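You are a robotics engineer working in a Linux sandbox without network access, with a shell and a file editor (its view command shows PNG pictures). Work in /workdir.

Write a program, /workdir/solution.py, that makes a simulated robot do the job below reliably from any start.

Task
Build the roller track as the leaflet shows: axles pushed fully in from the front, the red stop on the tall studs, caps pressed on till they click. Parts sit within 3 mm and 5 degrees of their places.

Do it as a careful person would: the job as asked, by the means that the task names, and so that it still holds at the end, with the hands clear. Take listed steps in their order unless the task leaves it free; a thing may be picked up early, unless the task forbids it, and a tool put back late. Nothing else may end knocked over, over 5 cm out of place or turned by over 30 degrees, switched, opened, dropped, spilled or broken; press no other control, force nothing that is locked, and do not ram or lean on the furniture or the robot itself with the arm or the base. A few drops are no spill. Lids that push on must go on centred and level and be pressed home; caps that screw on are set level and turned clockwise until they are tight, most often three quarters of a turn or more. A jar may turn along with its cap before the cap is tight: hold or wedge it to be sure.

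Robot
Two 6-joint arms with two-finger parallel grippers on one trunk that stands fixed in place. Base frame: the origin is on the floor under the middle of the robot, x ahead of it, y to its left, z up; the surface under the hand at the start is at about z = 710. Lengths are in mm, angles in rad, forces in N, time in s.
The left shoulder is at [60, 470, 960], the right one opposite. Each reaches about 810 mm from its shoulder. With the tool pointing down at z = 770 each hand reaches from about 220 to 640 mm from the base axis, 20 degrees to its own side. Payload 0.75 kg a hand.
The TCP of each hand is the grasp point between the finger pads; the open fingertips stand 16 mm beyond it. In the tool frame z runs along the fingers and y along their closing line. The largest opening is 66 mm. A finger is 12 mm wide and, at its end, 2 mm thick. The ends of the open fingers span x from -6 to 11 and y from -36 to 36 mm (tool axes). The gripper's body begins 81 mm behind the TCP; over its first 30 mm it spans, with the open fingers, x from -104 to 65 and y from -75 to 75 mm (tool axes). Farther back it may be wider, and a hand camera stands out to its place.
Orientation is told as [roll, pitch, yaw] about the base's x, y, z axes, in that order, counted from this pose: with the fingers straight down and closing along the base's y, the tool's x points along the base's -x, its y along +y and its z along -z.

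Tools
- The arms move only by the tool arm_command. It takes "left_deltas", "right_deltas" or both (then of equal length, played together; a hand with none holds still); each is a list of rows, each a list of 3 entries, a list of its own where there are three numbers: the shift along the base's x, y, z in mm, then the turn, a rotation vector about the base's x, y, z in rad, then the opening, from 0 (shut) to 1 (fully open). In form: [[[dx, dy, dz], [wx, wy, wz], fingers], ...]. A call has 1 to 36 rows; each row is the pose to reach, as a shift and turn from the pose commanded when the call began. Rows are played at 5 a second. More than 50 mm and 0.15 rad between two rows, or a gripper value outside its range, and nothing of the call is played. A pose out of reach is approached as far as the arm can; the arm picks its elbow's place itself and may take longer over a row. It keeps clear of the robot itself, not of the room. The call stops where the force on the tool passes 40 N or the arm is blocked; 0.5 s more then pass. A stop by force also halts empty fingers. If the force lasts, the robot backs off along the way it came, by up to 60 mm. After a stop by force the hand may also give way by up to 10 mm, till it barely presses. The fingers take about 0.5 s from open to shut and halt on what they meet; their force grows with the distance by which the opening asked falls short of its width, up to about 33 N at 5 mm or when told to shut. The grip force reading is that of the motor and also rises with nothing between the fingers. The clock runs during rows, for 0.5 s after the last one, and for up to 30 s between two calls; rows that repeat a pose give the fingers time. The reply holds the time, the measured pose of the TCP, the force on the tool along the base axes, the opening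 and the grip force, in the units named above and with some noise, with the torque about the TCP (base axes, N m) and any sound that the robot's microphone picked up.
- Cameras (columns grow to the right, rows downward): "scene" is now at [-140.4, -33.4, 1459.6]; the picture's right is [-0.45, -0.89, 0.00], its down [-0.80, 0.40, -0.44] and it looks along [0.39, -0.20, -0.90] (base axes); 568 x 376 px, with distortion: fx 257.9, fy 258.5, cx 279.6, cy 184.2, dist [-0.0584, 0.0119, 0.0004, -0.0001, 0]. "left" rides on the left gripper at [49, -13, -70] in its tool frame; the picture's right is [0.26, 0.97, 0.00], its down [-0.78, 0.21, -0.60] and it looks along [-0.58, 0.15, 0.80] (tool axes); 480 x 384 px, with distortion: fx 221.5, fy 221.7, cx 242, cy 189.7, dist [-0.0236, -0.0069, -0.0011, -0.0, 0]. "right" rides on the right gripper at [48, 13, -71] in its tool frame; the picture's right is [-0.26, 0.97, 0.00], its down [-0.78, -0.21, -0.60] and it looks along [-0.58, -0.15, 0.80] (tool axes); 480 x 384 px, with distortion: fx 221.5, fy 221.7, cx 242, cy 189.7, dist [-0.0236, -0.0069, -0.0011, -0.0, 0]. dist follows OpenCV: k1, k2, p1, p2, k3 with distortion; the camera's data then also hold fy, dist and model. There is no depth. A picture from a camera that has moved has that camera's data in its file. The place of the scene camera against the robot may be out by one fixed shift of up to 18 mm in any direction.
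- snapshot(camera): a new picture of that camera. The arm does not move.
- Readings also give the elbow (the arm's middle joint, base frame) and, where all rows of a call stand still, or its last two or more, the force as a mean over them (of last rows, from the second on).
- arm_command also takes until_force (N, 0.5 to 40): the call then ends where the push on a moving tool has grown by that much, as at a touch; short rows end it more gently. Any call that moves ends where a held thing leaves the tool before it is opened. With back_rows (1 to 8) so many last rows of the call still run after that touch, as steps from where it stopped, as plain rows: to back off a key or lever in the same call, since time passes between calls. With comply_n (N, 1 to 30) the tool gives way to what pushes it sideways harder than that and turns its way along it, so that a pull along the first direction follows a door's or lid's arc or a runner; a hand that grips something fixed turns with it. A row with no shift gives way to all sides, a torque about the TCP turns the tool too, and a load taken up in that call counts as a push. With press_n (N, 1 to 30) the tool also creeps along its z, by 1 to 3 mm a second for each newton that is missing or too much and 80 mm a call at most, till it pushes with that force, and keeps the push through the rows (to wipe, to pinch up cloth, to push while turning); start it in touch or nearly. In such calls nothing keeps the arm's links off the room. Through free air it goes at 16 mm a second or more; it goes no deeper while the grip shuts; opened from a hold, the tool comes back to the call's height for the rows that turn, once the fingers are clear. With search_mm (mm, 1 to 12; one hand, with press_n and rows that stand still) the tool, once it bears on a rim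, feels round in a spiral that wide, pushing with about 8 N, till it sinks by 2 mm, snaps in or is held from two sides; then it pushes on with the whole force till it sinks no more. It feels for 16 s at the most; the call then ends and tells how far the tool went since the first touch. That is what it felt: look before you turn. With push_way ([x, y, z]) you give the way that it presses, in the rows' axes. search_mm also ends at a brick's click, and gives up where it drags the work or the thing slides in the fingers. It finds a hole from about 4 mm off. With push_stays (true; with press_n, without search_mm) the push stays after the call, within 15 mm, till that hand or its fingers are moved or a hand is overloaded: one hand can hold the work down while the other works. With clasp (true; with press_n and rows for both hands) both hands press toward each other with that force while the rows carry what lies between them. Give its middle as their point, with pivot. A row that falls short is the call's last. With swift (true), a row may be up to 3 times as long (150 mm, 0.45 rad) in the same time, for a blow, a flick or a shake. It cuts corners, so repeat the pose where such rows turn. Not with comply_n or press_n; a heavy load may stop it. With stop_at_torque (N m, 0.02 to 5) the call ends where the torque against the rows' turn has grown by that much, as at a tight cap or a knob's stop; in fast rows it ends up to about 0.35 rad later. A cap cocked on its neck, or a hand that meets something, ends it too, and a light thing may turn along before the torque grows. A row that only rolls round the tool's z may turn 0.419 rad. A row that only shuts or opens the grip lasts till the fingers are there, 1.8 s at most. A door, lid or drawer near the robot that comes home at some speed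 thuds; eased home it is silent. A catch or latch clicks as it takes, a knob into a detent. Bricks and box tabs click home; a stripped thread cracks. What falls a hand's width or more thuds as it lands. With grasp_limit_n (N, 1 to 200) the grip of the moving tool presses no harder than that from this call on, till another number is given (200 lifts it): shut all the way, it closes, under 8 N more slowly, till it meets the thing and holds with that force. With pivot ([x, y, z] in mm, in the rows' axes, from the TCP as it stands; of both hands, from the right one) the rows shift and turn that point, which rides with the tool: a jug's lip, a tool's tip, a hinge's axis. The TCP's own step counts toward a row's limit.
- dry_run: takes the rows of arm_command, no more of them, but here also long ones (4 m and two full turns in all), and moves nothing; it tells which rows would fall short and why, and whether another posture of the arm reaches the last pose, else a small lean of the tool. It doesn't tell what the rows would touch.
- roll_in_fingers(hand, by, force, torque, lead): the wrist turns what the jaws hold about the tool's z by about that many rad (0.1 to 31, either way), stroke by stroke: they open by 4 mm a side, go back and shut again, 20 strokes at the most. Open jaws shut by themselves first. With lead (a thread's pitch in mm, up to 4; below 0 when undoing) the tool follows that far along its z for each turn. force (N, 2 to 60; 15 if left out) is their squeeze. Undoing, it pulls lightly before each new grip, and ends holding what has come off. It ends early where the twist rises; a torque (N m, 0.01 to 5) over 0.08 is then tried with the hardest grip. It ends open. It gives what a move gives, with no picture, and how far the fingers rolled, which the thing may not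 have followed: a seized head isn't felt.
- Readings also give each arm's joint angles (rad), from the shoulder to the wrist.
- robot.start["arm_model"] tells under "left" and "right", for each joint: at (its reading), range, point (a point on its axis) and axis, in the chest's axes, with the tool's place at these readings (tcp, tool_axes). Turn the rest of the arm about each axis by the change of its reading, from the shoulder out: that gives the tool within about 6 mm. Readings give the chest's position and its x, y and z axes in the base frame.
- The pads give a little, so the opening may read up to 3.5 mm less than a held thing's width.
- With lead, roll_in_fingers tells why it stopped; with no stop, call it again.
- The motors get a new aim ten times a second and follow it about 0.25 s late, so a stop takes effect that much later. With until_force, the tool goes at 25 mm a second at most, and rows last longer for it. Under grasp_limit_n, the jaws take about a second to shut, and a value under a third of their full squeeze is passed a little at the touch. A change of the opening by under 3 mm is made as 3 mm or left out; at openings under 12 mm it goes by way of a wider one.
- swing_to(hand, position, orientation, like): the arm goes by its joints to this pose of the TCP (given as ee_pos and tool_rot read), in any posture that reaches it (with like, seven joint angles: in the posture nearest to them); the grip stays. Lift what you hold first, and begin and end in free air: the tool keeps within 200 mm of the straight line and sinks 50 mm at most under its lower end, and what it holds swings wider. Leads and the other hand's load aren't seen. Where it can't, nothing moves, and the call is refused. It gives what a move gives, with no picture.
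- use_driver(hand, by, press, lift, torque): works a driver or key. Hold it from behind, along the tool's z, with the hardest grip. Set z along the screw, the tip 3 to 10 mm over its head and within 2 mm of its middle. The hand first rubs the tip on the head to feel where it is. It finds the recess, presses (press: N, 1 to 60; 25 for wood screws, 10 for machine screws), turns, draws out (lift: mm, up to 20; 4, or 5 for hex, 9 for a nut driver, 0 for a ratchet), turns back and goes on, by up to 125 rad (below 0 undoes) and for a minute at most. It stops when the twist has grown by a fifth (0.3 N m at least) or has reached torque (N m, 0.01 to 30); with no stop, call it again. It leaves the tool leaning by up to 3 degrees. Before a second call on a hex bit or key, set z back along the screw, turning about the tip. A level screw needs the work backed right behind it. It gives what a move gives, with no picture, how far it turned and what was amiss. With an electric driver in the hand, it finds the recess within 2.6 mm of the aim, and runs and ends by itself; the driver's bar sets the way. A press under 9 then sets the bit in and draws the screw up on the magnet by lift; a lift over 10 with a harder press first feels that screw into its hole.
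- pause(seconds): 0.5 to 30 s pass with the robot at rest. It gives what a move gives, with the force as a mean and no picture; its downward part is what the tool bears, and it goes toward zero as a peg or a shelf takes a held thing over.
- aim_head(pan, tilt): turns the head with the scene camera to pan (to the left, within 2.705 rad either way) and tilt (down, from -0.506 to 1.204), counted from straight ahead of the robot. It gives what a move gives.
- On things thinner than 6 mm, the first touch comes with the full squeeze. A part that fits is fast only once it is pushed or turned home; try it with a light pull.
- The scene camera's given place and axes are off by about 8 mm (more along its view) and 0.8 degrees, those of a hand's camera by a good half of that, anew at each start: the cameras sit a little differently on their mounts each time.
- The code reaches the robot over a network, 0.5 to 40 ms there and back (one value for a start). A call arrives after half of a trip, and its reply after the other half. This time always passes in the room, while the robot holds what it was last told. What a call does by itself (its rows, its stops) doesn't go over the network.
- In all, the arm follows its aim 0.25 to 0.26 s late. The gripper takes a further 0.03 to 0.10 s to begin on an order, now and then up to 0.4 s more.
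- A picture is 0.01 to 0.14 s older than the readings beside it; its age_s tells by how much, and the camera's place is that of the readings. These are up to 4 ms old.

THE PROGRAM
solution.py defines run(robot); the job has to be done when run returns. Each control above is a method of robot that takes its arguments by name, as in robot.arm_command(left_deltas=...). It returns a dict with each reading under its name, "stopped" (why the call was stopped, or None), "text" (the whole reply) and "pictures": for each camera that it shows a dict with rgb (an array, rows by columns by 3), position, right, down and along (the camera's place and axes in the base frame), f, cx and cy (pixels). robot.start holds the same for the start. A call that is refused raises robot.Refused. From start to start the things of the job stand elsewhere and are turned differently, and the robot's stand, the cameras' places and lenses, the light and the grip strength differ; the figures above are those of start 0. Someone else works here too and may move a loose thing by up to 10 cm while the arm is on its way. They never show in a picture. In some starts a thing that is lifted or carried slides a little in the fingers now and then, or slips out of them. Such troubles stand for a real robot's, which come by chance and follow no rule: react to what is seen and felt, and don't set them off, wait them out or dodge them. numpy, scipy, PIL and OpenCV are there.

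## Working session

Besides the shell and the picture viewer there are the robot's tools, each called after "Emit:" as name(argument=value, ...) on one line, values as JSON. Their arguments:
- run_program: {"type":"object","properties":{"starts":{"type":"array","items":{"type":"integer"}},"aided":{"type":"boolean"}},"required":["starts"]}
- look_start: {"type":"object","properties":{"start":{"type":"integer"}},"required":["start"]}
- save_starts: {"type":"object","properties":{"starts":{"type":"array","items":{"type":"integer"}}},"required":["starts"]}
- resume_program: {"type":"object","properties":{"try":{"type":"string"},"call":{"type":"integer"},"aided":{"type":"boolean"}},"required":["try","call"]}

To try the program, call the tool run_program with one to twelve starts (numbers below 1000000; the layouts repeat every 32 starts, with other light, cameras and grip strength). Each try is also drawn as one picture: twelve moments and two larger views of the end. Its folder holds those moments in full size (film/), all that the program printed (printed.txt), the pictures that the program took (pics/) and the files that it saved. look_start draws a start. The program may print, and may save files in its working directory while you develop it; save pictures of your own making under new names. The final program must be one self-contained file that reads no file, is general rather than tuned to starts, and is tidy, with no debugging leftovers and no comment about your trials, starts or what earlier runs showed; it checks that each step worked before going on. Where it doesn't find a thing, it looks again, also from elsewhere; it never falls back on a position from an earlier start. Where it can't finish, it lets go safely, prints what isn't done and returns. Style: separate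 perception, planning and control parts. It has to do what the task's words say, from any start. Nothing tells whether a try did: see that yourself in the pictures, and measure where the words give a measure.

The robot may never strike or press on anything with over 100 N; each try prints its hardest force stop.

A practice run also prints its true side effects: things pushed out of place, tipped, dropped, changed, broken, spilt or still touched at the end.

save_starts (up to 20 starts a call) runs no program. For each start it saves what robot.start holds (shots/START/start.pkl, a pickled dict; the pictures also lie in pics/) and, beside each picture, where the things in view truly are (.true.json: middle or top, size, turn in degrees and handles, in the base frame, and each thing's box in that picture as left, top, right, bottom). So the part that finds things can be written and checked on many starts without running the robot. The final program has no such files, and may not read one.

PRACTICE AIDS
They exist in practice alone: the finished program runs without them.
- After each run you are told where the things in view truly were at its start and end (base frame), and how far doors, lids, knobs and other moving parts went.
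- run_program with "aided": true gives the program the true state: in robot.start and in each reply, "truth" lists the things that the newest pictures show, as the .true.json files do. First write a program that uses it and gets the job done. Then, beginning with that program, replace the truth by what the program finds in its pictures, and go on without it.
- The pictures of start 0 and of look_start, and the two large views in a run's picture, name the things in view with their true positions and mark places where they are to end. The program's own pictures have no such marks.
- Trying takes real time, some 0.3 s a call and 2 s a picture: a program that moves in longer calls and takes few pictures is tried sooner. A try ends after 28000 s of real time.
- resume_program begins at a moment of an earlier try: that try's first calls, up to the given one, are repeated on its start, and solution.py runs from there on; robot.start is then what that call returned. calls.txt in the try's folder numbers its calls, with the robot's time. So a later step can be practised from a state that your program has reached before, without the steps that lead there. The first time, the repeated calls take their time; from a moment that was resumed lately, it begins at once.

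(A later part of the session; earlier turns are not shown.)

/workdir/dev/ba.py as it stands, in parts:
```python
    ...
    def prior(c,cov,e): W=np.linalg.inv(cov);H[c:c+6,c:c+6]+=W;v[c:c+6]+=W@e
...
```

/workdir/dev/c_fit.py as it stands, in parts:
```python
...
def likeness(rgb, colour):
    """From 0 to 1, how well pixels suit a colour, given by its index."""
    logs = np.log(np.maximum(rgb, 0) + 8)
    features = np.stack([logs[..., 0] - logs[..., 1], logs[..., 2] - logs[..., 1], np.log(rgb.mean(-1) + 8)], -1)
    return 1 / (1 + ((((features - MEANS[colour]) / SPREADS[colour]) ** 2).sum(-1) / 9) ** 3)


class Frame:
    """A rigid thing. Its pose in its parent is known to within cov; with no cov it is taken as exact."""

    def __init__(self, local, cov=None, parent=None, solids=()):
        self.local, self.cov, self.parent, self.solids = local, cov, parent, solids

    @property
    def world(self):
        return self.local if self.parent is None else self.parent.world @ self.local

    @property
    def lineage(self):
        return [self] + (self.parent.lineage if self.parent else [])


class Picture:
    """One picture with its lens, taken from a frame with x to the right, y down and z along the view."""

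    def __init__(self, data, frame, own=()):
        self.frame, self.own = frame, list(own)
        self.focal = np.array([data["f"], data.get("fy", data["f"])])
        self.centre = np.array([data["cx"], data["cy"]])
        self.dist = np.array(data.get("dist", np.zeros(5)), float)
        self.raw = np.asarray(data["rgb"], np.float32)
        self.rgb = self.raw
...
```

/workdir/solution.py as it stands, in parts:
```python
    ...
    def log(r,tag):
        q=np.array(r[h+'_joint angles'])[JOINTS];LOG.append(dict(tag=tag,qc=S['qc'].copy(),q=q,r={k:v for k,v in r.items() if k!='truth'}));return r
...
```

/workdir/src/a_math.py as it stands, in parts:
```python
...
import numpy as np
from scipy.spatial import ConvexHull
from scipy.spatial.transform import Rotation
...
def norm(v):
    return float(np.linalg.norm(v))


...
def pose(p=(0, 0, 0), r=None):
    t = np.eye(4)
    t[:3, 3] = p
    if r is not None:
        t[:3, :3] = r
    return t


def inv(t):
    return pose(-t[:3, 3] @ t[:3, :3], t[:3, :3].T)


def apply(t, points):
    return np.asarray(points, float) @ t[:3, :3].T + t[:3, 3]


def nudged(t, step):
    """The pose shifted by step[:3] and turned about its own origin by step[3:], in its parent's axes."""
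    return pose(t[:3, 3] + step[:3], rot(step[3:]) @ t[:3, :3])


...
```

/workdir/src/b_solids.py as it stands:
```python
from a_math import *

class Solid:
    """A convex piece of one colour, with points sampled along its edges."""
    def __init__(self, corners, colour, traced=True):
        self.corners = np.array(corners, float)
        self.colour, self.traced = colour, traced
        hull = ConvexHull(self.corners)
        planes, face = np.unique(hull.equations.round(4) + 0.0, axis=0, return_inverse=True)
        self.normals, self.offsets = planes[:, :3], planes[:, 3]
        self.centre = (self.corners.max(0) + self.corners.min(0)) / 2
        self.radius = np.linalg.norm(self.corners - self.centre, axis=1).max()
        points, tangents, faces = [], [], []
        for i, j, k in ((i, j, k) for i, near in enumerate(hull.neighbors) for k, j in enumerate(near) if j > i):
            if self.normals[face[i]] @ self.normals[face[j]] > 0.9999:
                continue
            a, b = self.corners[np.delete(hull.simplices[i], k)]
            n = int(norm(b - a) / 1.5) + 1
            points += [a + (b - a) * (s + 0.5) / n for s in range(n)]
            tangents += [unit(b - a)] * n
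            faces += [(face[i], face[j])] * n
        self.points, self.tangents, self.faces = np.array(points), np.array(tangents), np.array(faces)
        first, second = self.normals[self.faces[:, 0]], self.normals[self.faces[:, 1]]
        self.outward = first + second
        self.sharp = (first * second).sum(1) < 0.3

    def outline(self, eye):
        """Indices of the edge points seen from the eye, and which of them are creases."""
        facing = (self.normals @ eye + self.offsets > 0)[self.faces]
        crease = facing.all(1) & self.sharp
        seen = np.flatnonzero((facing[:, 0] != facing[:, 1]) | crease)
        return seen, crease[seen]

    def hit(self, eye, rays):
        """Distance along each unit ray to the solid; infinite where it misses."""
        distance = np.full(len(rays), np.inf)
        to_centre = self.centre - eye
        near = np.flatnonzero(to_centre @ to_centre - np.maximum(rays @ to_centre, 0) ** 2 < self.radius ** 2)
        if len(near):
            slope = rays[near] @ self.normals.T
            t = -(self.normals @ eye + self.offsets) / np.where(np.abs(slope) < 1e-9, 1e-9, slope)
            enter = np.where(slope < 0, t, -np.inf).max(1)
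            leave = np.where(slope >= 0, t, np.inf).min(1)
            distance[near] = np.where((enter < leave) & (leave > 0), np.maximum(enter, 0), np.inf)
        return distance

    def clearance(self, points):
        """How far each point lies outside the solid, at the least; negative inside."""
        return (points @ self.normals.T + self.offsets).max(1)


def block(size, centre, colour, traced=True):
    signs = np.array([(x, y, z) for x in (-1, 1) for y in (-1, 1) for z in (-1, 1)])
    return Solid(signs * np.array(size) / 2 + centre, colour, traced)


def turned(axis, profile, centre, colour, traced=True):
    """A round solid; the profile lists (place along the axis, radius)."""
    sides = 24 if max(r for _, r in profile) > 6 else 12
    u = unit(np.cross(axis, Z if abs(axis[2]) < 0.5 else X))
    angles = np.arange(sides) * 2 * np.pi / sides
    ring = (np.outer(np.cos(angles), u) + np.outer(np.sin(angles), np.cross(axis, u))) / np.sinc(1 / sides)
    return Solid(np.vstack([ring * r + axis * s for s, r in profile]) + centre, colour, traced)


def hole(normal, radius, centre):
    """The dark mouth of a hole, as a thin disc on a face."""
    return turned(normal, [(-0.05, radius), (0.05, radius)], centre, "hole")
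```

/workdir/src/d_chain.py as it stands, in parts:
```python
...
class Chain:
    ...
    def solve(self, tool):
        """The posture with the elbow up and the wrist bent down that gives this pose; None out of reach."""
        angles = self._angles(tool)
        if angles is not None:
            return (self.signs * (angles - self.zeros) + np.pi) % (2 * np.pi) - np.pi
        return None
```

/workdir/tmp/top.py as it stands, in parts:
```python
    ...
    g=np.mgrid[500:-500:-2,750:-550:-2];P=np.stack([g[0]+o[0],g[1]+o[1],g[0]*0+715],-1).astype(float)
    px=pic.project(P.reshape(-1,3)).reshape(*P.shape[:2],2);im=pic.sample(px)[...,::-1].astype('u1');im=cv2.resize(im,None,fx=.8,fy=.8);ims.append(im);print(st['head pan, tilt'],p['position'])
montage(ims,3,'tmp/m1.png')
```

```bash
cd /workdir; mv src/d_chain.py src/e_chain.py; python - <<'E'
s=open('src/b_solids.py').read()
s=s.replace('''        self.centre = (self.corners.max(0) + self.corners.min(0)) / 2
''','''        self.low, self.high = self.corners.min(0), self.corners.max(0)
        self.centre = (self.low + self.high) / 2
''')
s=s.replace('''        return (points @ self.normals.T + self.offsets).max(1)
''','''        beyond = np.linalg.norm(points - np.clip(points, self.low, self.high), axis=1)
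        return np.maximum((points @ self.normals.T + self.offsets).max(1), np.where(beyond > 0, beyond, -np.inf))

    def skin(self, spacing):
        """Points spread over the surface."""
        points = [self.corners]
        for a, b, c in self.corners[ConvexHull(self.corners).simplices]:
            n = int(max(norm(b - a), norm(c - a), norm(c - b)) * 3 / spacing) + 1
            u, v = np.mgrid[0:n + 1, 0:n + 1].reshape(2, -1, 1) / n
            points.append((a + u * (b - a) + v * (c - a))[(u + v)[:, 0] <= 1])
        points = np.vstack(points)
        outermost = points[np.argsort(-np.linalg.norm(points - self.corners.mean(0), axis=1))]
        return outermost[np.unique(outermost // spacing, axis=0, return_index=True)[1]]
''')
s=s.replace('''def turned(''','''def box(xs, ys, zs, colour, traced=False):
    return Solid([(x, y, z) for x in xs for y in ys for z in zs], colour, traced)


def turned(''')
s=s[:s.index('def block(')]+s[s.index('def box('):]
s+='''

class Frame:
    """A rigid thing. Its pose in its parent is known to within cov; with no cov it is taken as exact."""

    def __init__(self, local, cov=None, parent=None, solids=()):
        self.local, self.cov, self.parent, self.solids = local, cov, parent, solids

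    @property
    def world(self):
        return self.local if self.parent is None else self.parent.world @ self.local

    @property
    def lineage(self):
        return [self] + (self.parent.lineage if self.parent else [])

    def freedom(self):
        """The frame that this estimate places, and how a step of the estimate moves that frame."""
        return self, np.eye(6)

    def nudge(self, step):
        self.local = nudged(self.local, step)
'''
open('src/b_solids.py','w').write(s)
E
cat > src/c_model.py <<'E'
from b_solids import *

# The kit's frame has its origin on the board under the middle of the base plate; x to the back, y to the left.
TABLE_TOP, PLATE_TOP, RAIL_TOP, STOP_TOP = -12, 12, 54, 76
STUD_X, STUD_Y, STUD_OVERHANG = 48, 143.1, 10.2
SLOTS = (np.arange(6) - 2.5) * 42
AXLE_HEIGHT = 42.2
RUNNERS = [pose((x, y, 15)) for x in (-129.5, -17.5) for y in (200, 258, 316)]
SADDLES = [pose((x, y, 12.3)) for x in (-114, 38) for y in (-215, -265, -315)]
# The fingers in the tool's frame: the x of their middle, the z of their ends, and their widest opening.
FINGER_X, FINGER_END, WIDEST = 3.5, 16, 66


def kit_solids():
    solids = [box((-204.6, 119.2), (-350, 350), (TABLE_TOP, 0), "board", True),
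              box((-62, 62), (-159.5, 159.5), (0, PLATE_TOP), "plate", True)]
    for x in (-STUD_X, STUD_X):
        for y, top in ((STUD_Y, RAIL_TOP), (-STUD_Y, STOP_TOP)):
            solids.append(turned(Z, [(PLATE_TOP, 3), (top + STUD_OVERHANG, 3)], (x, y, 0), "steel", False))
    for x in (-24, 24):
        solids.append(box((x - 2.85, x + 2.85), (-131, 131), (PLATE_TOP, 25.8), "black", True))
        for y in np.arange(-3, 4) * 42:
            solids.append(Solid([(x + a * 2.85, y + b * half, z) for a in (-1, 1) for b in (-1, 1)
                                 for half, z in ((5.05, 25.8), (5.05, 42.5), (1, 47.1))], "black"))
    for x, y, _ in (runner[:3, 3] for runner in RUNNERS):
        solids.append(box((x - 32, x + 32), (y - 13, y + 13), (0, 3.5), "wood"))
    for x, y, _ in (saddle[:3, 3] for saddle in SADDLES):
        solids += [box((x + at - 4, x + at + 4), (y - 9.5, y + 9.5), (0, 11), "wood") for at in (-35, 42)]
    return solids


def room_solids():
    """The table, the leaflet on its stand, and the back of the table, which the hands keep out of."""
    leaflet = [(x, y, z) for y in (-212, 212) for x, z in ((126, TABLE_TOP), (280, 256), (325, TABLE_TOP))]
    return [box((-400, 600), (-600, 900), (-60, TABLE_TOP), "other"), Solid(leaflet, "other", False),
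            box((150, 600), (370, 900), (TABLE_TOP, 300), "other")]


def finger_solids(side):
    """One finger, with its pad at y = 0."""
    tip = [(x, y, FINGER_END) for x in (-4.9, 4.9) for y in (0, 1.8)]
    wedge = tip + [(19.5, 5, -33.6), (15.4, 24.5, -36), (-23.3, 5, -36), (-23.3, 20, -36)]
    knuckle = [(x, y, z) for y in (-0.5, 26)
               for x, z in ((21, -34), (31, -44), (33, -55), (25, -66), (20, -85), (-20, -85), (-24, -36))]
    return [Solid(np.multiply(corners, (1, side, 1)) + FINGER_X * X, "black", corners is wedge)
            for corners in (wedge, knuckle)]


def hand_solids():
    """The slide that carries the fingers, the motor behind it, and the bracket."""
    return [box((-30, 32), (-75, 75), (-111, -81), "other"), box((-32, 32), (-32, 32), (-200, -111), "other"),
            box((-104, -32), (-34, 34), (-155, -100), "other")]


def camera_solid():
    return box((32, 66), (-24, 24), (-98, -66), "other")


class Kind:
    """A kind of part: its shape, how it is gripped, and the points of it that have to line up with its seat."""

    def __init__(self, name, solids, height, width, closing, grips, depth, keys, axis=None):
        self.name, self.solids, self.height, self.width, self.axis = name, solids, height, width, axis
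        self.closing, self.grips, self.depth = closing, np.array(grips, float), depth
        self.keys = np.array(keys, float)
        filled = [solid for solid in solids if solid.colour != "hole"]
        self.skin = np.vstack([solid.skin(8) for solid in filled])
        cores = [solid.skin(solid.radius / 6 + 2) for solid in filled]
        self.core = np.vstack([s.centre + (core - s.centre) * np.clip(1 - 5 / (s.high - s.low), 0.3, 1)
                               for s, core in zip(filled, cores)])
        self.core_colours = [solid.colour for solid, core in zip(filled, cores) for _ in core]


RAIL = Kind("rail", [box((-7, 7), (-155, 155), (-21, 21), "blue", True)]
            + [hole(Z, 3.5, (0, y, 21)) for y in (-STUD_Y, STUD_Y)]
            + [hole(X, 4, (x, y, AXLE_HEIGHT - PLATE_TOP - 21)) for x in (-7, 7) for y in SLOTS],
            height=21, width=14, closing=X, grips=[(0, 0, 10)], depth=12,
            keys=[(0, -STUD_Y, -21), (0, STUD_Y, -21)])
STOP = Kind("stop", [box((-10, 10), (-59, 59), (-11, 11), "red", True)]
            + [hole(Z, 3.5, (0, y, 11)) for y in (-STUD_X, STUD_X)],
            height=11, width=20, closing=X, grips=[(0, y, 3) for y in (0, -20, 20, -35, 35)], depth=8,
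            keys=[(0, -STUD_X, -11), (0, STUD_X, -11)])
ROLLER = Kind("roller", [turned(X, [(-40, 15), (40, 15)], (0, 0, 0), "orange")]
              + [hole(X, 4.2, (x, 0, 0)) for x in (-40, 40)],
              height=15, width=30, closing=Y, grips=[(0, 0, 0)], depth=7, keys=[(-40, 0, 0), (40, 0, 0)], axis=X)
AXLE = Kind("axle", [turned(X, [(-63.5, 8), (-51.4, 8)], (0, 0, 0), "black"),
                     turned(X, [(-51.4, 3.2), (58.5, 3.2), (63.5, 1.3)], (0, 0, 0), "steel")],
            height=6, width=6.5, closing=Y, grips=[(-14, 0, 0)], depth=6, keys=[(63.5, 0, 0), (0, 0, 0)], axis=X)
CAP = Kind("cap", [turned(Z, [(-8.5, 9), (6, 9), (8.5, 6.5)], (0, 0, 0), "yellow")],
           height=8.5, width=18, closing=Y, grips=[(0, 0, 1)], depth=5, keys=[(0, 0, -8.5)], axis=Z)
E
cat > src/d_vision.py <<'E'
from c_model import *

BOARD_RGB = np.array([160.0, 150.0, 125.0])
# Each colour as mean and spread of (log red/green, log blue/green, log brightness), with the board as BOARD_RGB.
COLOURS = {
    "board": ((0.07, -0.18, 4.6), (0.05, 0.06, 0.45)),
    "plate": ((-0.09, 0.09, 4.15), (0.05, 0.06, 0.4)),
    "black": ((-0.02, 0.0, 3.2), (0.1, 0.12, 0.45)),
    "hole": ((0.0, 0.1, 2.9), (0.6, 0.6, 0.5)),
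    "steel": ((0.0, 0.02, 4.65), (0.13, 0.15, 0.5)),
    "blue": ((-0.33, 0.36, 4.2), (0.16, 0.15, 0.5)),
    "orange": ((0.57, -1.0, 4.6), (0.11, 0.3, 0.4)),
    "red": ((1.15, -0.15, 4.15), (0.22, 0.13, 0.4)),
    "yellow": ((0.15, -1.35, 4.5), (0.06, 0.25, 0.45)),
    "wood": ((0.3, -0.35, 4.1), (0.13, 0.15, 0.5)),
}
NAMES = list(COLOURS) + ["other"]
OTHER = NAMES.index("other")
MEANS, SPREADS = (np.array([c[k] for c in COLOURS.values()] + [(9, 9, 9)], np.float32) for k in (0, 1))


def likeness(rgb, colour, tolerance=1.0):
    """From 0 to 1, how well pixels suit a colour, given by its index."""
    logs = np.log(np.maximum(rgb, 0) + 8)
    features = np.stack([logs[..., 0] - logs[..., 1], logs[..., 2] - logs[..., 1], np.log(rgb.mean(-1) + 8)], -1)
    return 1 / (1 + ((((features - MEANS[colour]) / SPREADS[colour]) ** 2).sum(-1) / (3 * tolerance) ** 2) ** 3)


def camera_pose(data):
    axes = np.array([data["right"], data["down"], data["along"]]).T
    return pose(data["position"], Rotation.from_matrix(axes).as_matrix())


class Picture:
    """One picture with its lens, taken from a frame with x to the right, y down and z along the view."""

    def __init__(self, data, frame, gain=(1, 1, 1)):
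        self.frame, self.gain = frame, np.array(gain, np.float32)
        self.focal = np.array([data["f"], data.get("fy", data["f"])])
        self.centre = np.array([data["cx"], data["cy"]])
        self.dist = np.array(data.get("dist", np.zeros(5)), float)
        self.raw = np.asarray(data["rgb"], np.float32)
        self.rgb = self.raw * self.gain
        self.size = np.array(self.raw.shape[1::-1])

    @property
    def eye(self):
        return self.frame.world[:3, 3]

    def _bent(self, xy):
        k1, k2, p1, p2, k3 = self.dist
        x, y = xy[:, 0], xy[:, 1]
        r2 = np.minimum(x * x + y * y, 3.0)
        radial = 1 + r2 * (k1 + r2 * (k2 + r2 * k3))
        return np.c_[x * radial + 2 * p1 * x * y + p2 * (r2 + 2 * x * x),
                     y * radial + 2 * p2 * x * y + p1 * (r2 + 2 * y * y)]

    def project(self, points):
        """Pixels of points; those behind the camera land far outside."""
        local = apply(inv(self.frame.world), points)
        pixels = self._bent(local[:, :2] / np.maximum(local[:, 2:], 1e-3)) * self.focal + self.centre
        return np.where(local[:, 2:] > 5, np.clip(pixels, -1e4, 1e4), -1e4)

    def rays(self, pixels):
        """Unit rays through pixels."""
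        bent = (np.asarray(pixels, float) - self.centre) / self.focal
        xy = bent.copy()
        for _ in range(5):
            xy += bent - self._bent(xy)
        rays = np.c_[xy, np.ones(len(xy))] @ self.frame.world[:3, :3].T
        return rays / np.linalg.norm(rays, axis=1, keepdims=True)

    def inside(self, pixels, margin=3):
        return ((pixels >= margin) & (pixels <= self.size - 1 - margin)).all(-1)

    def sample(self, pixels):
        maps = (np.atleast_2d(pixels[..., k]).astype(np.float32) for k in (0, 1))
        values = cv2.remap(self.rgb, *maps, cv2.INTER_LINEAR, None, cv2.BORDER_REPLICATE)
        return values if pixels.ndim > 2 else values[0]

    def cast(self, pixels, bodies):
        """For each pixel: distance, body index and colour index of what the model shows there."""
        rays, eye = self.rays(pixels), self.eye
        depth, owner, colour = np.full(len(rays), np.inf), np.full(len(rays), -1), np.full(len(rays), OTHER)
        for k, body in enumerate(bodies):
            to_body = inv(body.world)
            local_eye, local_rays = apply(to_body, eye), rays @ to_body[:3, :3].T
            for solid in body.solids:
                at, distance = solid.hit(local_eye, local_rays)
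                if len(at):
                    at, distance = at[distance < depth[at]], distance[distance < depth[at]]
                    depth[at], owner[at], colour[at] = distance, k, NAMES.index(solid.colour)
        return depth, owner, colour

    def grid(self, step):
        return np.mgrid[step // 2:self.size[1]:step, step // 2:self.size[0]:step].reshape(2, -1).T[:, ::-1] * 1.0

    def balance(self, bodies):
        """Scales the colours so that the lit board looks like BOARD_RGB."""
        pixels = self.grid(8)
        seen = self.sample(pixels)[self.cast(pixels, bodies)[2] == NAMES.index("board")]
        ratio = np.log((seen[:, 0] + 8) / (seen[:, 2] + 8))
        seen = seen[(np.abs(ratio - 0.25) < 0.3) & (seen.min(1) > 35)]
        if len(seen) > 30:
            brightness = seen.mean(1)
            change = BOARD_RGB / (np.median(seen / brightness[:, None], axis=0) * np.percentile(brightness, 75))
            self.gain = (self.gain * change).astype(np.float32)
            self.rgb = self.raw * self.gain


class ColourMap:
    """Tells how well a picture suits coloured points, leaving out what the given bodies hide or explain."""

    STEP = 4

    def __init__(self, picture, bodies, colours, blur=0.7, tolerance=1.0):
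        self.picture = picture
        shape = (picture.size[::-1] + self.STEP // 2 - 1) // self.STEP
        depth, _, shown = (v.reshape(shape) for v in picture.cast(picture.grid(self.STEP), bodies))
        self.depth = cv2.erode(np.minimum(depth, 1e4), np.ones((2, 2)))
        shown = cv2.resize(shown.astype(np.uint8), tuple(picture.size), interpolation=cv2.INTER_NEAREST)
        self.maps = np.zeros(picture.rgb.shape[:2] + (len(NAMES),), np.float32)
        smooth = cv2.GaussianBlur(picture.rgb, (0, 0), 0.6)
        board = likeness(smooth, NAMES.index("board"))
        for colour in np.unique(colours):
            suits = likeness(smooth, colour, tolerance) * (1 if NAMES[colour] == "board" else 1 - board)
            explained = cv2.dilate((shown == colour).astype(np.uint8), np.ones((3, 3))) > 0
            self.maps[..., colour] = cv2.GaussianBlur(np.where(explained, 0, 2 * suits - 1), (0, 0), blur)

    def votes(self, points, colours):
        """For points (..., 3): from -1 (another colour) over 0 (not seen) to 1 (their colour)."""
        flat = points.reshape(-1, 3)
        pixels = self.picture.project(flat)
        column, row = np.clip(pixels.round(), 0, self.picture.size - 1).astype(int).T
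        depth = self.depth[np.minimum(row // self.STEP, len(self.depth) - 1),
                           np.minimum(column // self.STEP, self.depth.shape[1] - 1)]
        seen = self.picture.inside(pixels, 0) & (np.linalg.norm(flat - self.picture.eye, axis=1) < depth + 12)
        colours = np.broadcast_to(colours, points.shape[:-1]).ravel()
        return (self.maps[row, column, colours] * seen).reshape(points.shape[:-1])


def moved(points, steps, origin):
    """The points after each of many steps, which turn about the origin."""
    turned_points = Rotation.from_rotvec(steps[:, 3:]).as_matrix() @ (points - origin).T
    return turned_points.transpose(0, 2, 1) + origin + steps[:, None, :3]


def best_step(score, cov, count=400, rounds=5):
    """The step with the highest score, sought at random in a cloud that starts as cov and shrinks."""
    random, mean = np.random.default_rng(0), np.zeros(len(cov))
    for k in range(rounds):
        steps = np.vstack([mean, random.multivariate_normal(mean, cov, count, method="eigh")])
        scores = score(steps)
        elite = steps[np.argsort(-scores)[:count // 16]]
        mean, cov = elite[:count // 50].mean(0), np.cov(elite.T) + 0.1 * cov
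    return elite[0], scores.max()


class Edges:
    """Points on the outlines that the model shows in one picture, to be matched to the colour edges near them."""

    def __init__(self, picture, bodies, traced):
        self.picture, self.bodies = picture, bodies
        rows = self._outlines(traced)
        pixels = picture.project(rows[:, 3:6])
        cells = (pixels // 3) @ [1, 1000] + 1e6 * (rows[:, 12] * 16 + rows[:, 13])
        keep = np.unique(cells, return_index=True)[1]
        keep = keep[picture.inside(pixels[keep], 4)]
        rows, pixels = rows[keep], pixels[keep]
        along = picture.project(rows[:, 3:6] + 0.2 * rows[:, 6:9]) - pixels
        normal = along[:, ::-1] * [1, -1] / np.maximum(np.linalg.norm(along, axis=1, keepdims=True), 1e-9)
        out = picture.project(rows[:, 3:6] + 0.2 * rows[:, 9:12]) - pixels
        normal *= np.where((normal * out).sum(1, keepdims=True) < 0, -1, 1)
        probes = np.vstack([pixels + step * normal for step in (-0.3, -1.8, 0.3, 1.8)])
        depth, owner, colour = (v.reshape(4, -1) for v in picture.cast(probes, bodies))
        distance, crease = np.linalg.norm(rows[:, 3:6] - picture.eye, axis=1), rows[:, 14] > 0
        good = (owner[0] == rows[:, 12]) & (colour[0] == rows[:, 13]) & (colour[1] == colour[0])
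        good &= (colour[2] == colour[3]) & (depth[0] > distance - 8) & (depth[2] > distance - 8)
        shaded = np.isin(colour[0], [NAMES.index("blue"), NAMES.index("red")])
        good &= np.where(crease, (colour[2] == colour[0]) & shaded, colour[2] != colour[0])
        self.local, self.owner, self.crease = rows[good, :3], owner[0, good], crease[good]
        self.pixels, self.normal, self.found = pixels[good], normal[good], pixels[good]
        self.inner, self.outer = colour[0, good], colour[2, good]
        self.quality, self.residual = np.ones(good.sum()), np.zeros(good.sum())

    def _outlines(self, traced):
        """One row for each point: place in its body, place, tangent, outward way, body, colour, is a crease."""
        rows = [np.zeros((0, 15))]
        for body in traced:
            t = body.world
            local_eye = apply(inv(t), self.picture.eye)
            for solid in (solid for solid in body.solids if solid.traced):
                seen, crease = solid.outline(local_eye)
                points = solid.points[seen]
                tags = np.tile([self.bodies.index(body), NAMES.index(solid.colour)], (len(seen), 1))
                rows.append(np.c_[points, apply(t, points), solid.tangents[seen] @ t[:3, :3].T,
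                                  solid.outward[seen] @ t[:3, :3].T, tags, crease])
        return np.vstack(rows)

    def match(self, window):
        """Seeks, up to so many pixels across each outline, the edge with the right colours on its two sides."""
        steps = np.arange(-2 * window - 5, 2 * window + 6) / 2
        line = self.pixels[:, None] + steps[None, :, None] * self.normal[:, None]
        side = (self.normal[:, ::-1] * [0.8, -0.8])[:, None]
        profile = sum(self.picture.sample(line + k * side) for k in (-1, 0, 1)) / 3
        inner, outer = profile[:, 1:-9], profile[:, 9:-1]
        beyond = np.where(self.outer[:, None] == OTHER, 1 - likeness(outer, self.inner[:, None]),
                          likeness(outer, self.outer[:, None]))
        suits = likeness(inner, self.inner[:, None]) * beyond
        slope = (profile[:, 6:-2] + profile[:, 5:-3] - profile[:, 3:-5] - profile[:, 2:-6]) / 3
        grey = slope.mean(-1, keepdims=True)
        slope = np.sqrt(grey[..., 0] ** 2 + 4 * ((slope - grey) ** 2).mean(-1))
        before, here, after = slope[:, :-2], slope[:, 1:-1], slope[:, 2:]
        strength = np.clip((here - 2.5) / 8, 0, 1) * ((here >= before) & (here > after)) * suits
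        steps = steps[5:-5]
        score = strength * here ** 0.3 * np.exp(-0.5 * (steps / window) ** 2) * self.picture.inside(line[:, 5:-5], 2)
        at = np.arange(len(score)), score.argmax(1)
        peak = 0.25 * (after[at] - before[at]) / np.maximum(2 * here[at] - before[at] - after[at], 1e-6)
        self.found = self.pixels + (steps[at[1]] + np.clip(peak, -0.25, 0.25))[:, None] * self.normal
        self.quality = np.where(strength[at] > 0.2, strength[at], 0)
        return self

    def weights(self):
        """What each point is worth; the points of one colour of one body share a part of their errors."""
        group = self.owner * 16 + self.inner
        count = np.bincount(group, self.quality)[group]
        vague = np.isin(self.inner, [NAMES.index(name) for name in ("board", "plate", "steel")])
        return self.quality / (0.12 + 0.003 * count) / np.where(vague, 5, 1)

    def linearised(self, estimates):
        """Updates the residuals, in pixels, and gives their derivatives by the steps of each estimate."""
        points = np.zeros((len(self.owner), 3))
        for k in np.unique(self.owner):
            points[self.owner == k] = apply(self.bodies[k].world, self.local[self.owner == k])
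        self.residual = ((self.picture.project(points) - self.found) * self.normal).sum(1)
        camera = self.picture.frame.world
        local = apply(inv(camera), points)
        slope = self.normal * self.picture.focal / local[:, 2:]
        slope = np.c_[slope, -(slope * local[:, :2]).sum(1) / local[:, 2]] @ camera[:3, :3].T
        lineages, columns = [body.lineage for body in self.bodies], []
        for frame, derivative in (estimate.freedom() for estimate in estimates):
            sign = np.array([frame in line for line in lineages], float)[self.owner]
            sign -= frame in self.picture.frame.lineage
            at, column = np.flatnonzero(sign), np.zeros((len(points), derivative.shape[1]))
            if len(at):
                axes = frame.parent.world[:3, :3] if frame.parent else np.eye(3)
                lever = np.cross(points[at] - frame.world[:3, 3], slope[at])
                column[at] = np.c_[slope[at] @ axes, lever @ axes] * sign[at, None] @ derivative
            columns.append(column)
        return np.hstack(columns)


class Fit:
    """Moves the estimates until the outlines of the traced bodies lie on the edges of the pictures."""

    def __init__(self, pictures, bodies, traced, estimates, windows, first_steps=None):
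        self.estimates = estimates
        ends = np.cumsum([len(estimate.cov) for estimate in estimates])
        self.slices = [slice(end - len(estimate.cov), end) for estimate, end in zip(estimates, ends)]
        self.prior = block_diag(*(np.linalg.inv(estimate.cov) for estimate in estimates))
        self.total = np.zeros(ends[-1])
        self._move(np.concatenate([(first_steps or {}).get(e, np.zeros(len(e.cov))) for e in estimates]))
        for window in windows:
            self.edges = [Edges(picture, bodies, traced) for picture in pictures]
            self.edges = [edges.match(window) for edges in self.edges if len(edges.owner)]
            for scale in (window / 2, window / 3, window / 4):
                self._step(scale)

    def _move(self, step):
        self.total += step
        for estimate, at in zip(self.estimates, self.slices):
            estimate.nudge(step[at])

    def _step(self, scale):
        self.information, pull = self.prior.copy(), -self.prior @ self.total
        for edges in self.edges:
            jacobian = edges.linearised(self.estimates)
            weight = edges.weights() / (1 + (edges.residual / scale) ** 2) / max(1, scale)
            self.information += jacobian.T @ (jacobian * weight[:, None])
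            pull -= jacobian.T @ (weight * edges.residual)
        self._move(np.linalg.solve(self.information, pull))

    def accept(self):
        cov = np.linalg.inv(self.information)
        for estimate, at in zip(self.estimates, self.slices):
            estimate.cov = (cov[at, at] + cov[at, at].T) / 2

    def undo(self):
        self._move(-self.total.copy())

    def support(self, bodies, picture=None):
        """How many outline points of these bodies were expected, and the share of them that was found."""
        expected = found = 0
        for edges in (edges for edges in self.edges if picture in (None, edges.picture)):
            mine = np.array([body in bodies for body in edges.bodies])[edges.owner] & ~edges.crease
            expected += mine.sum()
            found += (mine & (edges.quality > 0) & (np.abs(edges.residual) < 1.2)).sum()
        return int(expected), found / max(expected, 1)
E
python - <<'E'
import re
s=open('/workdir/src/b_solids.py').read()
a=s.index('    def hit(');b=s.index('    def clearance(')
s=s[:a]+'''    def hit(self, eye, rays):
        """Indices of the unit rays that come near the solid, and the distance to it along each (infinite: a miss)."""
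        to_centre = self.centre - eye
        tangent = to_centre @ to_centre - self.radius ** 2
        near = np.flatnonzero(rays @ to_centre > (tangent ** 0.5 if tangent > 0 else -np.inf))
        if not len(near):
            return near, near
        slope = self.normals @ rays[near].T
        t = -(self.normals @ eye + self.offsets)[:, None] / np.where(np.abs(slope) < 1e-9, 1e-9, slope)
        enter, leave = np.where(slope < 0, t, -np.inf).max(0), np.where(slope >= 0, t, np.inf).min(0)
        return near, np.where((enter < leave) & (enter > 0), enter, np.inf)

'''+s[b:]
open('/workdir/src/b_solids.py','w').write(s)
s=open('/workdir/src/a_math.py').read()
s=s.replace('from scipy.spatial import ConvexHull','from scipy.linalg import block_diag\nfrom scipy.spatial import ConvexHull, cKDTree')
open('/workdir/src/a_math.py','w').write(s)
s=open('/workdir/src/e_chain.py').read().replace('from a_math import *','from d_vision import *')
open('/workdir/src/e_chain.py','w').write(s)
E
cd src; time python -c "
from e_chain import *
for k in (RAIL,STOP,ROLLER,AXLE,CAP): print(k.name,len(k.skin),len(k.core))
print([len(s.skin(7)) for s in finger_solids(1)],[len(s.skin(16)) for s in hand_solids()])"
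```

```text
rail 480 48
stop 200 40
roller 152 128
axle 78 152
cap 40 120
[111, 234] [100, 130, 112]
real	0m0.828s
user	0m0.723s
sys	0m0.141s
```

```bash
cd /workdir; ls; wc -l src/*; cat src/a_math.py src/b_solids.py
```

```text
dev
pics
runs
shots
solution.py
src
start0
tmp
      0 src/__pycache__
     60 src/a_math.py
    103 src/b_solids.py
     90 src/c_model.py
    298 src/d_vision.py
     77 src/e_chain.py
    628 total
import cv2
import numpy as np
from scipy.linalg import block_diag
from scipy.spatial import ConvexHull, cKDTree
from scipy.spatial.transform import Rotation

X, Y, Z = np.eye(3)
DEG = np.pi / 180


def norm(v):
    return float(np.linalg.norm(v))


def unit(v):
    return np.asarray(v, float) / norm(v)


def rot(w):
    """Rotation matrix of a rotation vector."""
    return cv2.Rodrigues(np.asarray(w, float))[0]


def rotvec(r):
    return Rotation.from_matrix(r).as_rotvec()


def pose(p=(0, 0, 0), r=None):
    t = np.eye(4)
    t[:3, 3] = p
    if r is not None:
        t[:3, :3] = r
    return t


def inv(t):
    return pose(-t[:3, 3] @ t[:3, :3], t[:3, :3].T)


def apply(t, points):
    return np.asarray(points, float) @ t[:3, :3].T + t[:3, 3]


def nudged(t, step):
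    """The pose shifted by step[:3] and turned about its own origin by step[3:], in its parent's axes."""
    return pose(t[:3, 3] + step[:3], rot(step[3:]) @ t[:3, :3])


def shifted(t, shift):
    return pose(t[:3, 3] + shift, t[:3, :3])


def gap(goal, t):
    """The step for which nudged(t, step) is the goal."""
    return np.r_[goal[:3, 3] - t[:3, 3], rotvec(goal[:3, :3] @ t[:3, :3].T)]


def spread(mm, deg):
    """Covariance of a pose from its standard deviations."""
    return np.diag(np.r_[np.ones(3) * mm, np.ones(3) * deg * DEG] ** 2)
from a_math import *


class Solid:
    """A convex piece of one colour, with points sampled along its edges."""

    def __init__(self, corners, colour, traced=True):
        self.corners = np.array(corners, float)
        self.colour, self.traced = colour, traced
        hull = ConvexHull(self.corners)
        planes, face = np.unique(hull.equations.round(4) + 0.0, axis=0, return_inverse=True)
        self.normals, self.offsets = planes[:, :3], planes[:, 3]
        self.low, self.high = self.corners.min(0), self.corners.max(0)
        self.centre = (self.low + self.high) / 2
        self.radius = np.linalg.norm(self.corners - self.centre, axis=1).max()
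        points, tangents, faces = [], [], []
        for i, j, k in ((i, j, k) for i, near in enumerate(hull.neighbors) for k, j in enumerate(near) if j > i):
            if self.normals[face[i]] @ self.normals[face[j]] > 0.9999:
                continue
            a, b = self.corners[np.delete(hull.simplices[i], k)]
            n = int(norm(b - a) / 1.5) + 1
            points += [a + (b - a) * (s + 0.5) / n for s in range(n)]
            tangents += [unit(b - a)] * n
            faces += [(face[i], face[j])] * n
        self.points, self.tangents, self.faces = np.array(points), np.array(tangents), np.array(faces)
        first, second = self.normals[self.faces[:, 0]], self.normals[self.faces[:, 1]]
        self.outward = first + second
        self.sharp = (first * second).sum(1) < 0.3

    def outline(self, eye):
        """Indices of the edge points seen from the eye, and which of them are creases."""
        facing = (self.normals @ eye + self.offsets > 0)[self.faces]
        crease = facing.all(1) & self.sharp
        seen = np.flatnonzero((facing[:, 0] != facing[:, 1]) | crease)
        return seen, crease[seen]

    def hit(self, eye, rays):
        """Indices of the unit rays that come near the solid, and the distance to it along each (infinite: a miss)."""
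        to_centre = self.centre - eye
        tangent = to_centre @ to_centre - self.radius ** 2
        near = np.flatnonzero(rays @ to_centre > (tangent ** 0.5 if tangent > 0 else -np.inf))
        if not len(near):
            return near, near
        slope = self.normals @ rays[near].T
        t = -(self.normals @ eye + self.offsets)[:, None] / np.where(np.abs(slope) < 1e-9, 1e-9, slope)
        enter, leave = np.where(slope < 0, t, -np.inf).max(0), np.where(slope >= 0, t, np.inf).min(0)
        return near, np.where((enter < leave) & (enter > 0), enter, np.inf)

    def clearance(self, points):
        """How far each point lies outside the solid, at the least; negative inside."""
        beyond = np.linalg.norm(points - np.clip(points, self.low, self.high), axis=1)
        return np.maximum((points @ self.normals.T + self.offsets).max(1), np.where(beyond > 0, beyond, -np.inf))

    def skin(self, spacing):
        """Points spread over the surface."""
        points = [self.corners]
        for a, b, c in self.corners[ConvexHull(self.corners).simplices]:
            n = int(max(norm(b - a), norm(c - a), norm(c - b)) * 3 / spacing) + 1
            u, v = np.mgrid[0:n + 1, 0:n + 1].reshape(2, -1, 1) / n
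            points.append((a + u * (b - a) + v * (c - a))[(u + v)[:, 0] <= 1])
        points = np.vstack(points)
        outermost = points[np.argsort(-np.linalg.norm(points - self.corners.mean(0), axis=1))]
        return outermost[np.unique(outermost // spacing, axis=0, return_index=True)[1]]


def box(xs, ys, zs, colour, traced=False):
    return Solid([(x, y, z) for x in xs for y in ys for z in zs], colour, traced)


def turned(axis, profile, centre, colour, traced=True):
    """A round solid; the profile lists (place along the axis, radius)."""
    sides = 24 if max(r for _, r in profile) > 6 else 12
    u = unit(np.cross(axis, Z if abs(axis[2]) < 0.5 else X))
    angles = np.arange(sides) * 2 * np.pi / sides
    ring = (np.outer(np.cos(angles), u) + np.outer(np.sin(angles), np.cross(axis, u))) / np.sinc(1 / sides)
    return Solid(np.vstack([ring * r + axis * s for s, r in profile]) + centre, colour, traced)


def hole(normal, radius, centre):
    """The dark mouth of a hole, as a thin disc on a face."""
    return turned(normal, [(-0.05, radius), (0.05, radius)], centre, "hole")


class Frame:
    """A rigid thing. Its pose in its parent is known to within cov; with no cov it is taken as exact."""

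    def __init__(self, local, cov=None, parent=None, solids=()):
        self.local, self.cov, self.parent, self.solids = local, cov, parent, solids

    @property
    def world(self):
        return self.local if self.parent is None else self.parent.world @ self.local

    @property
    def lineage(self):
        return [self] + (self.parent.lineage if self.parent else [])

    def freedom(self):
        """The frame that this estimate places, and how a step of the estimate moves that frame."""
        return self, np.eye(6)

    def nudge(self, step):
        self.local = nudged(self.local, step)wc: src/__pycache__: Is a directory
```

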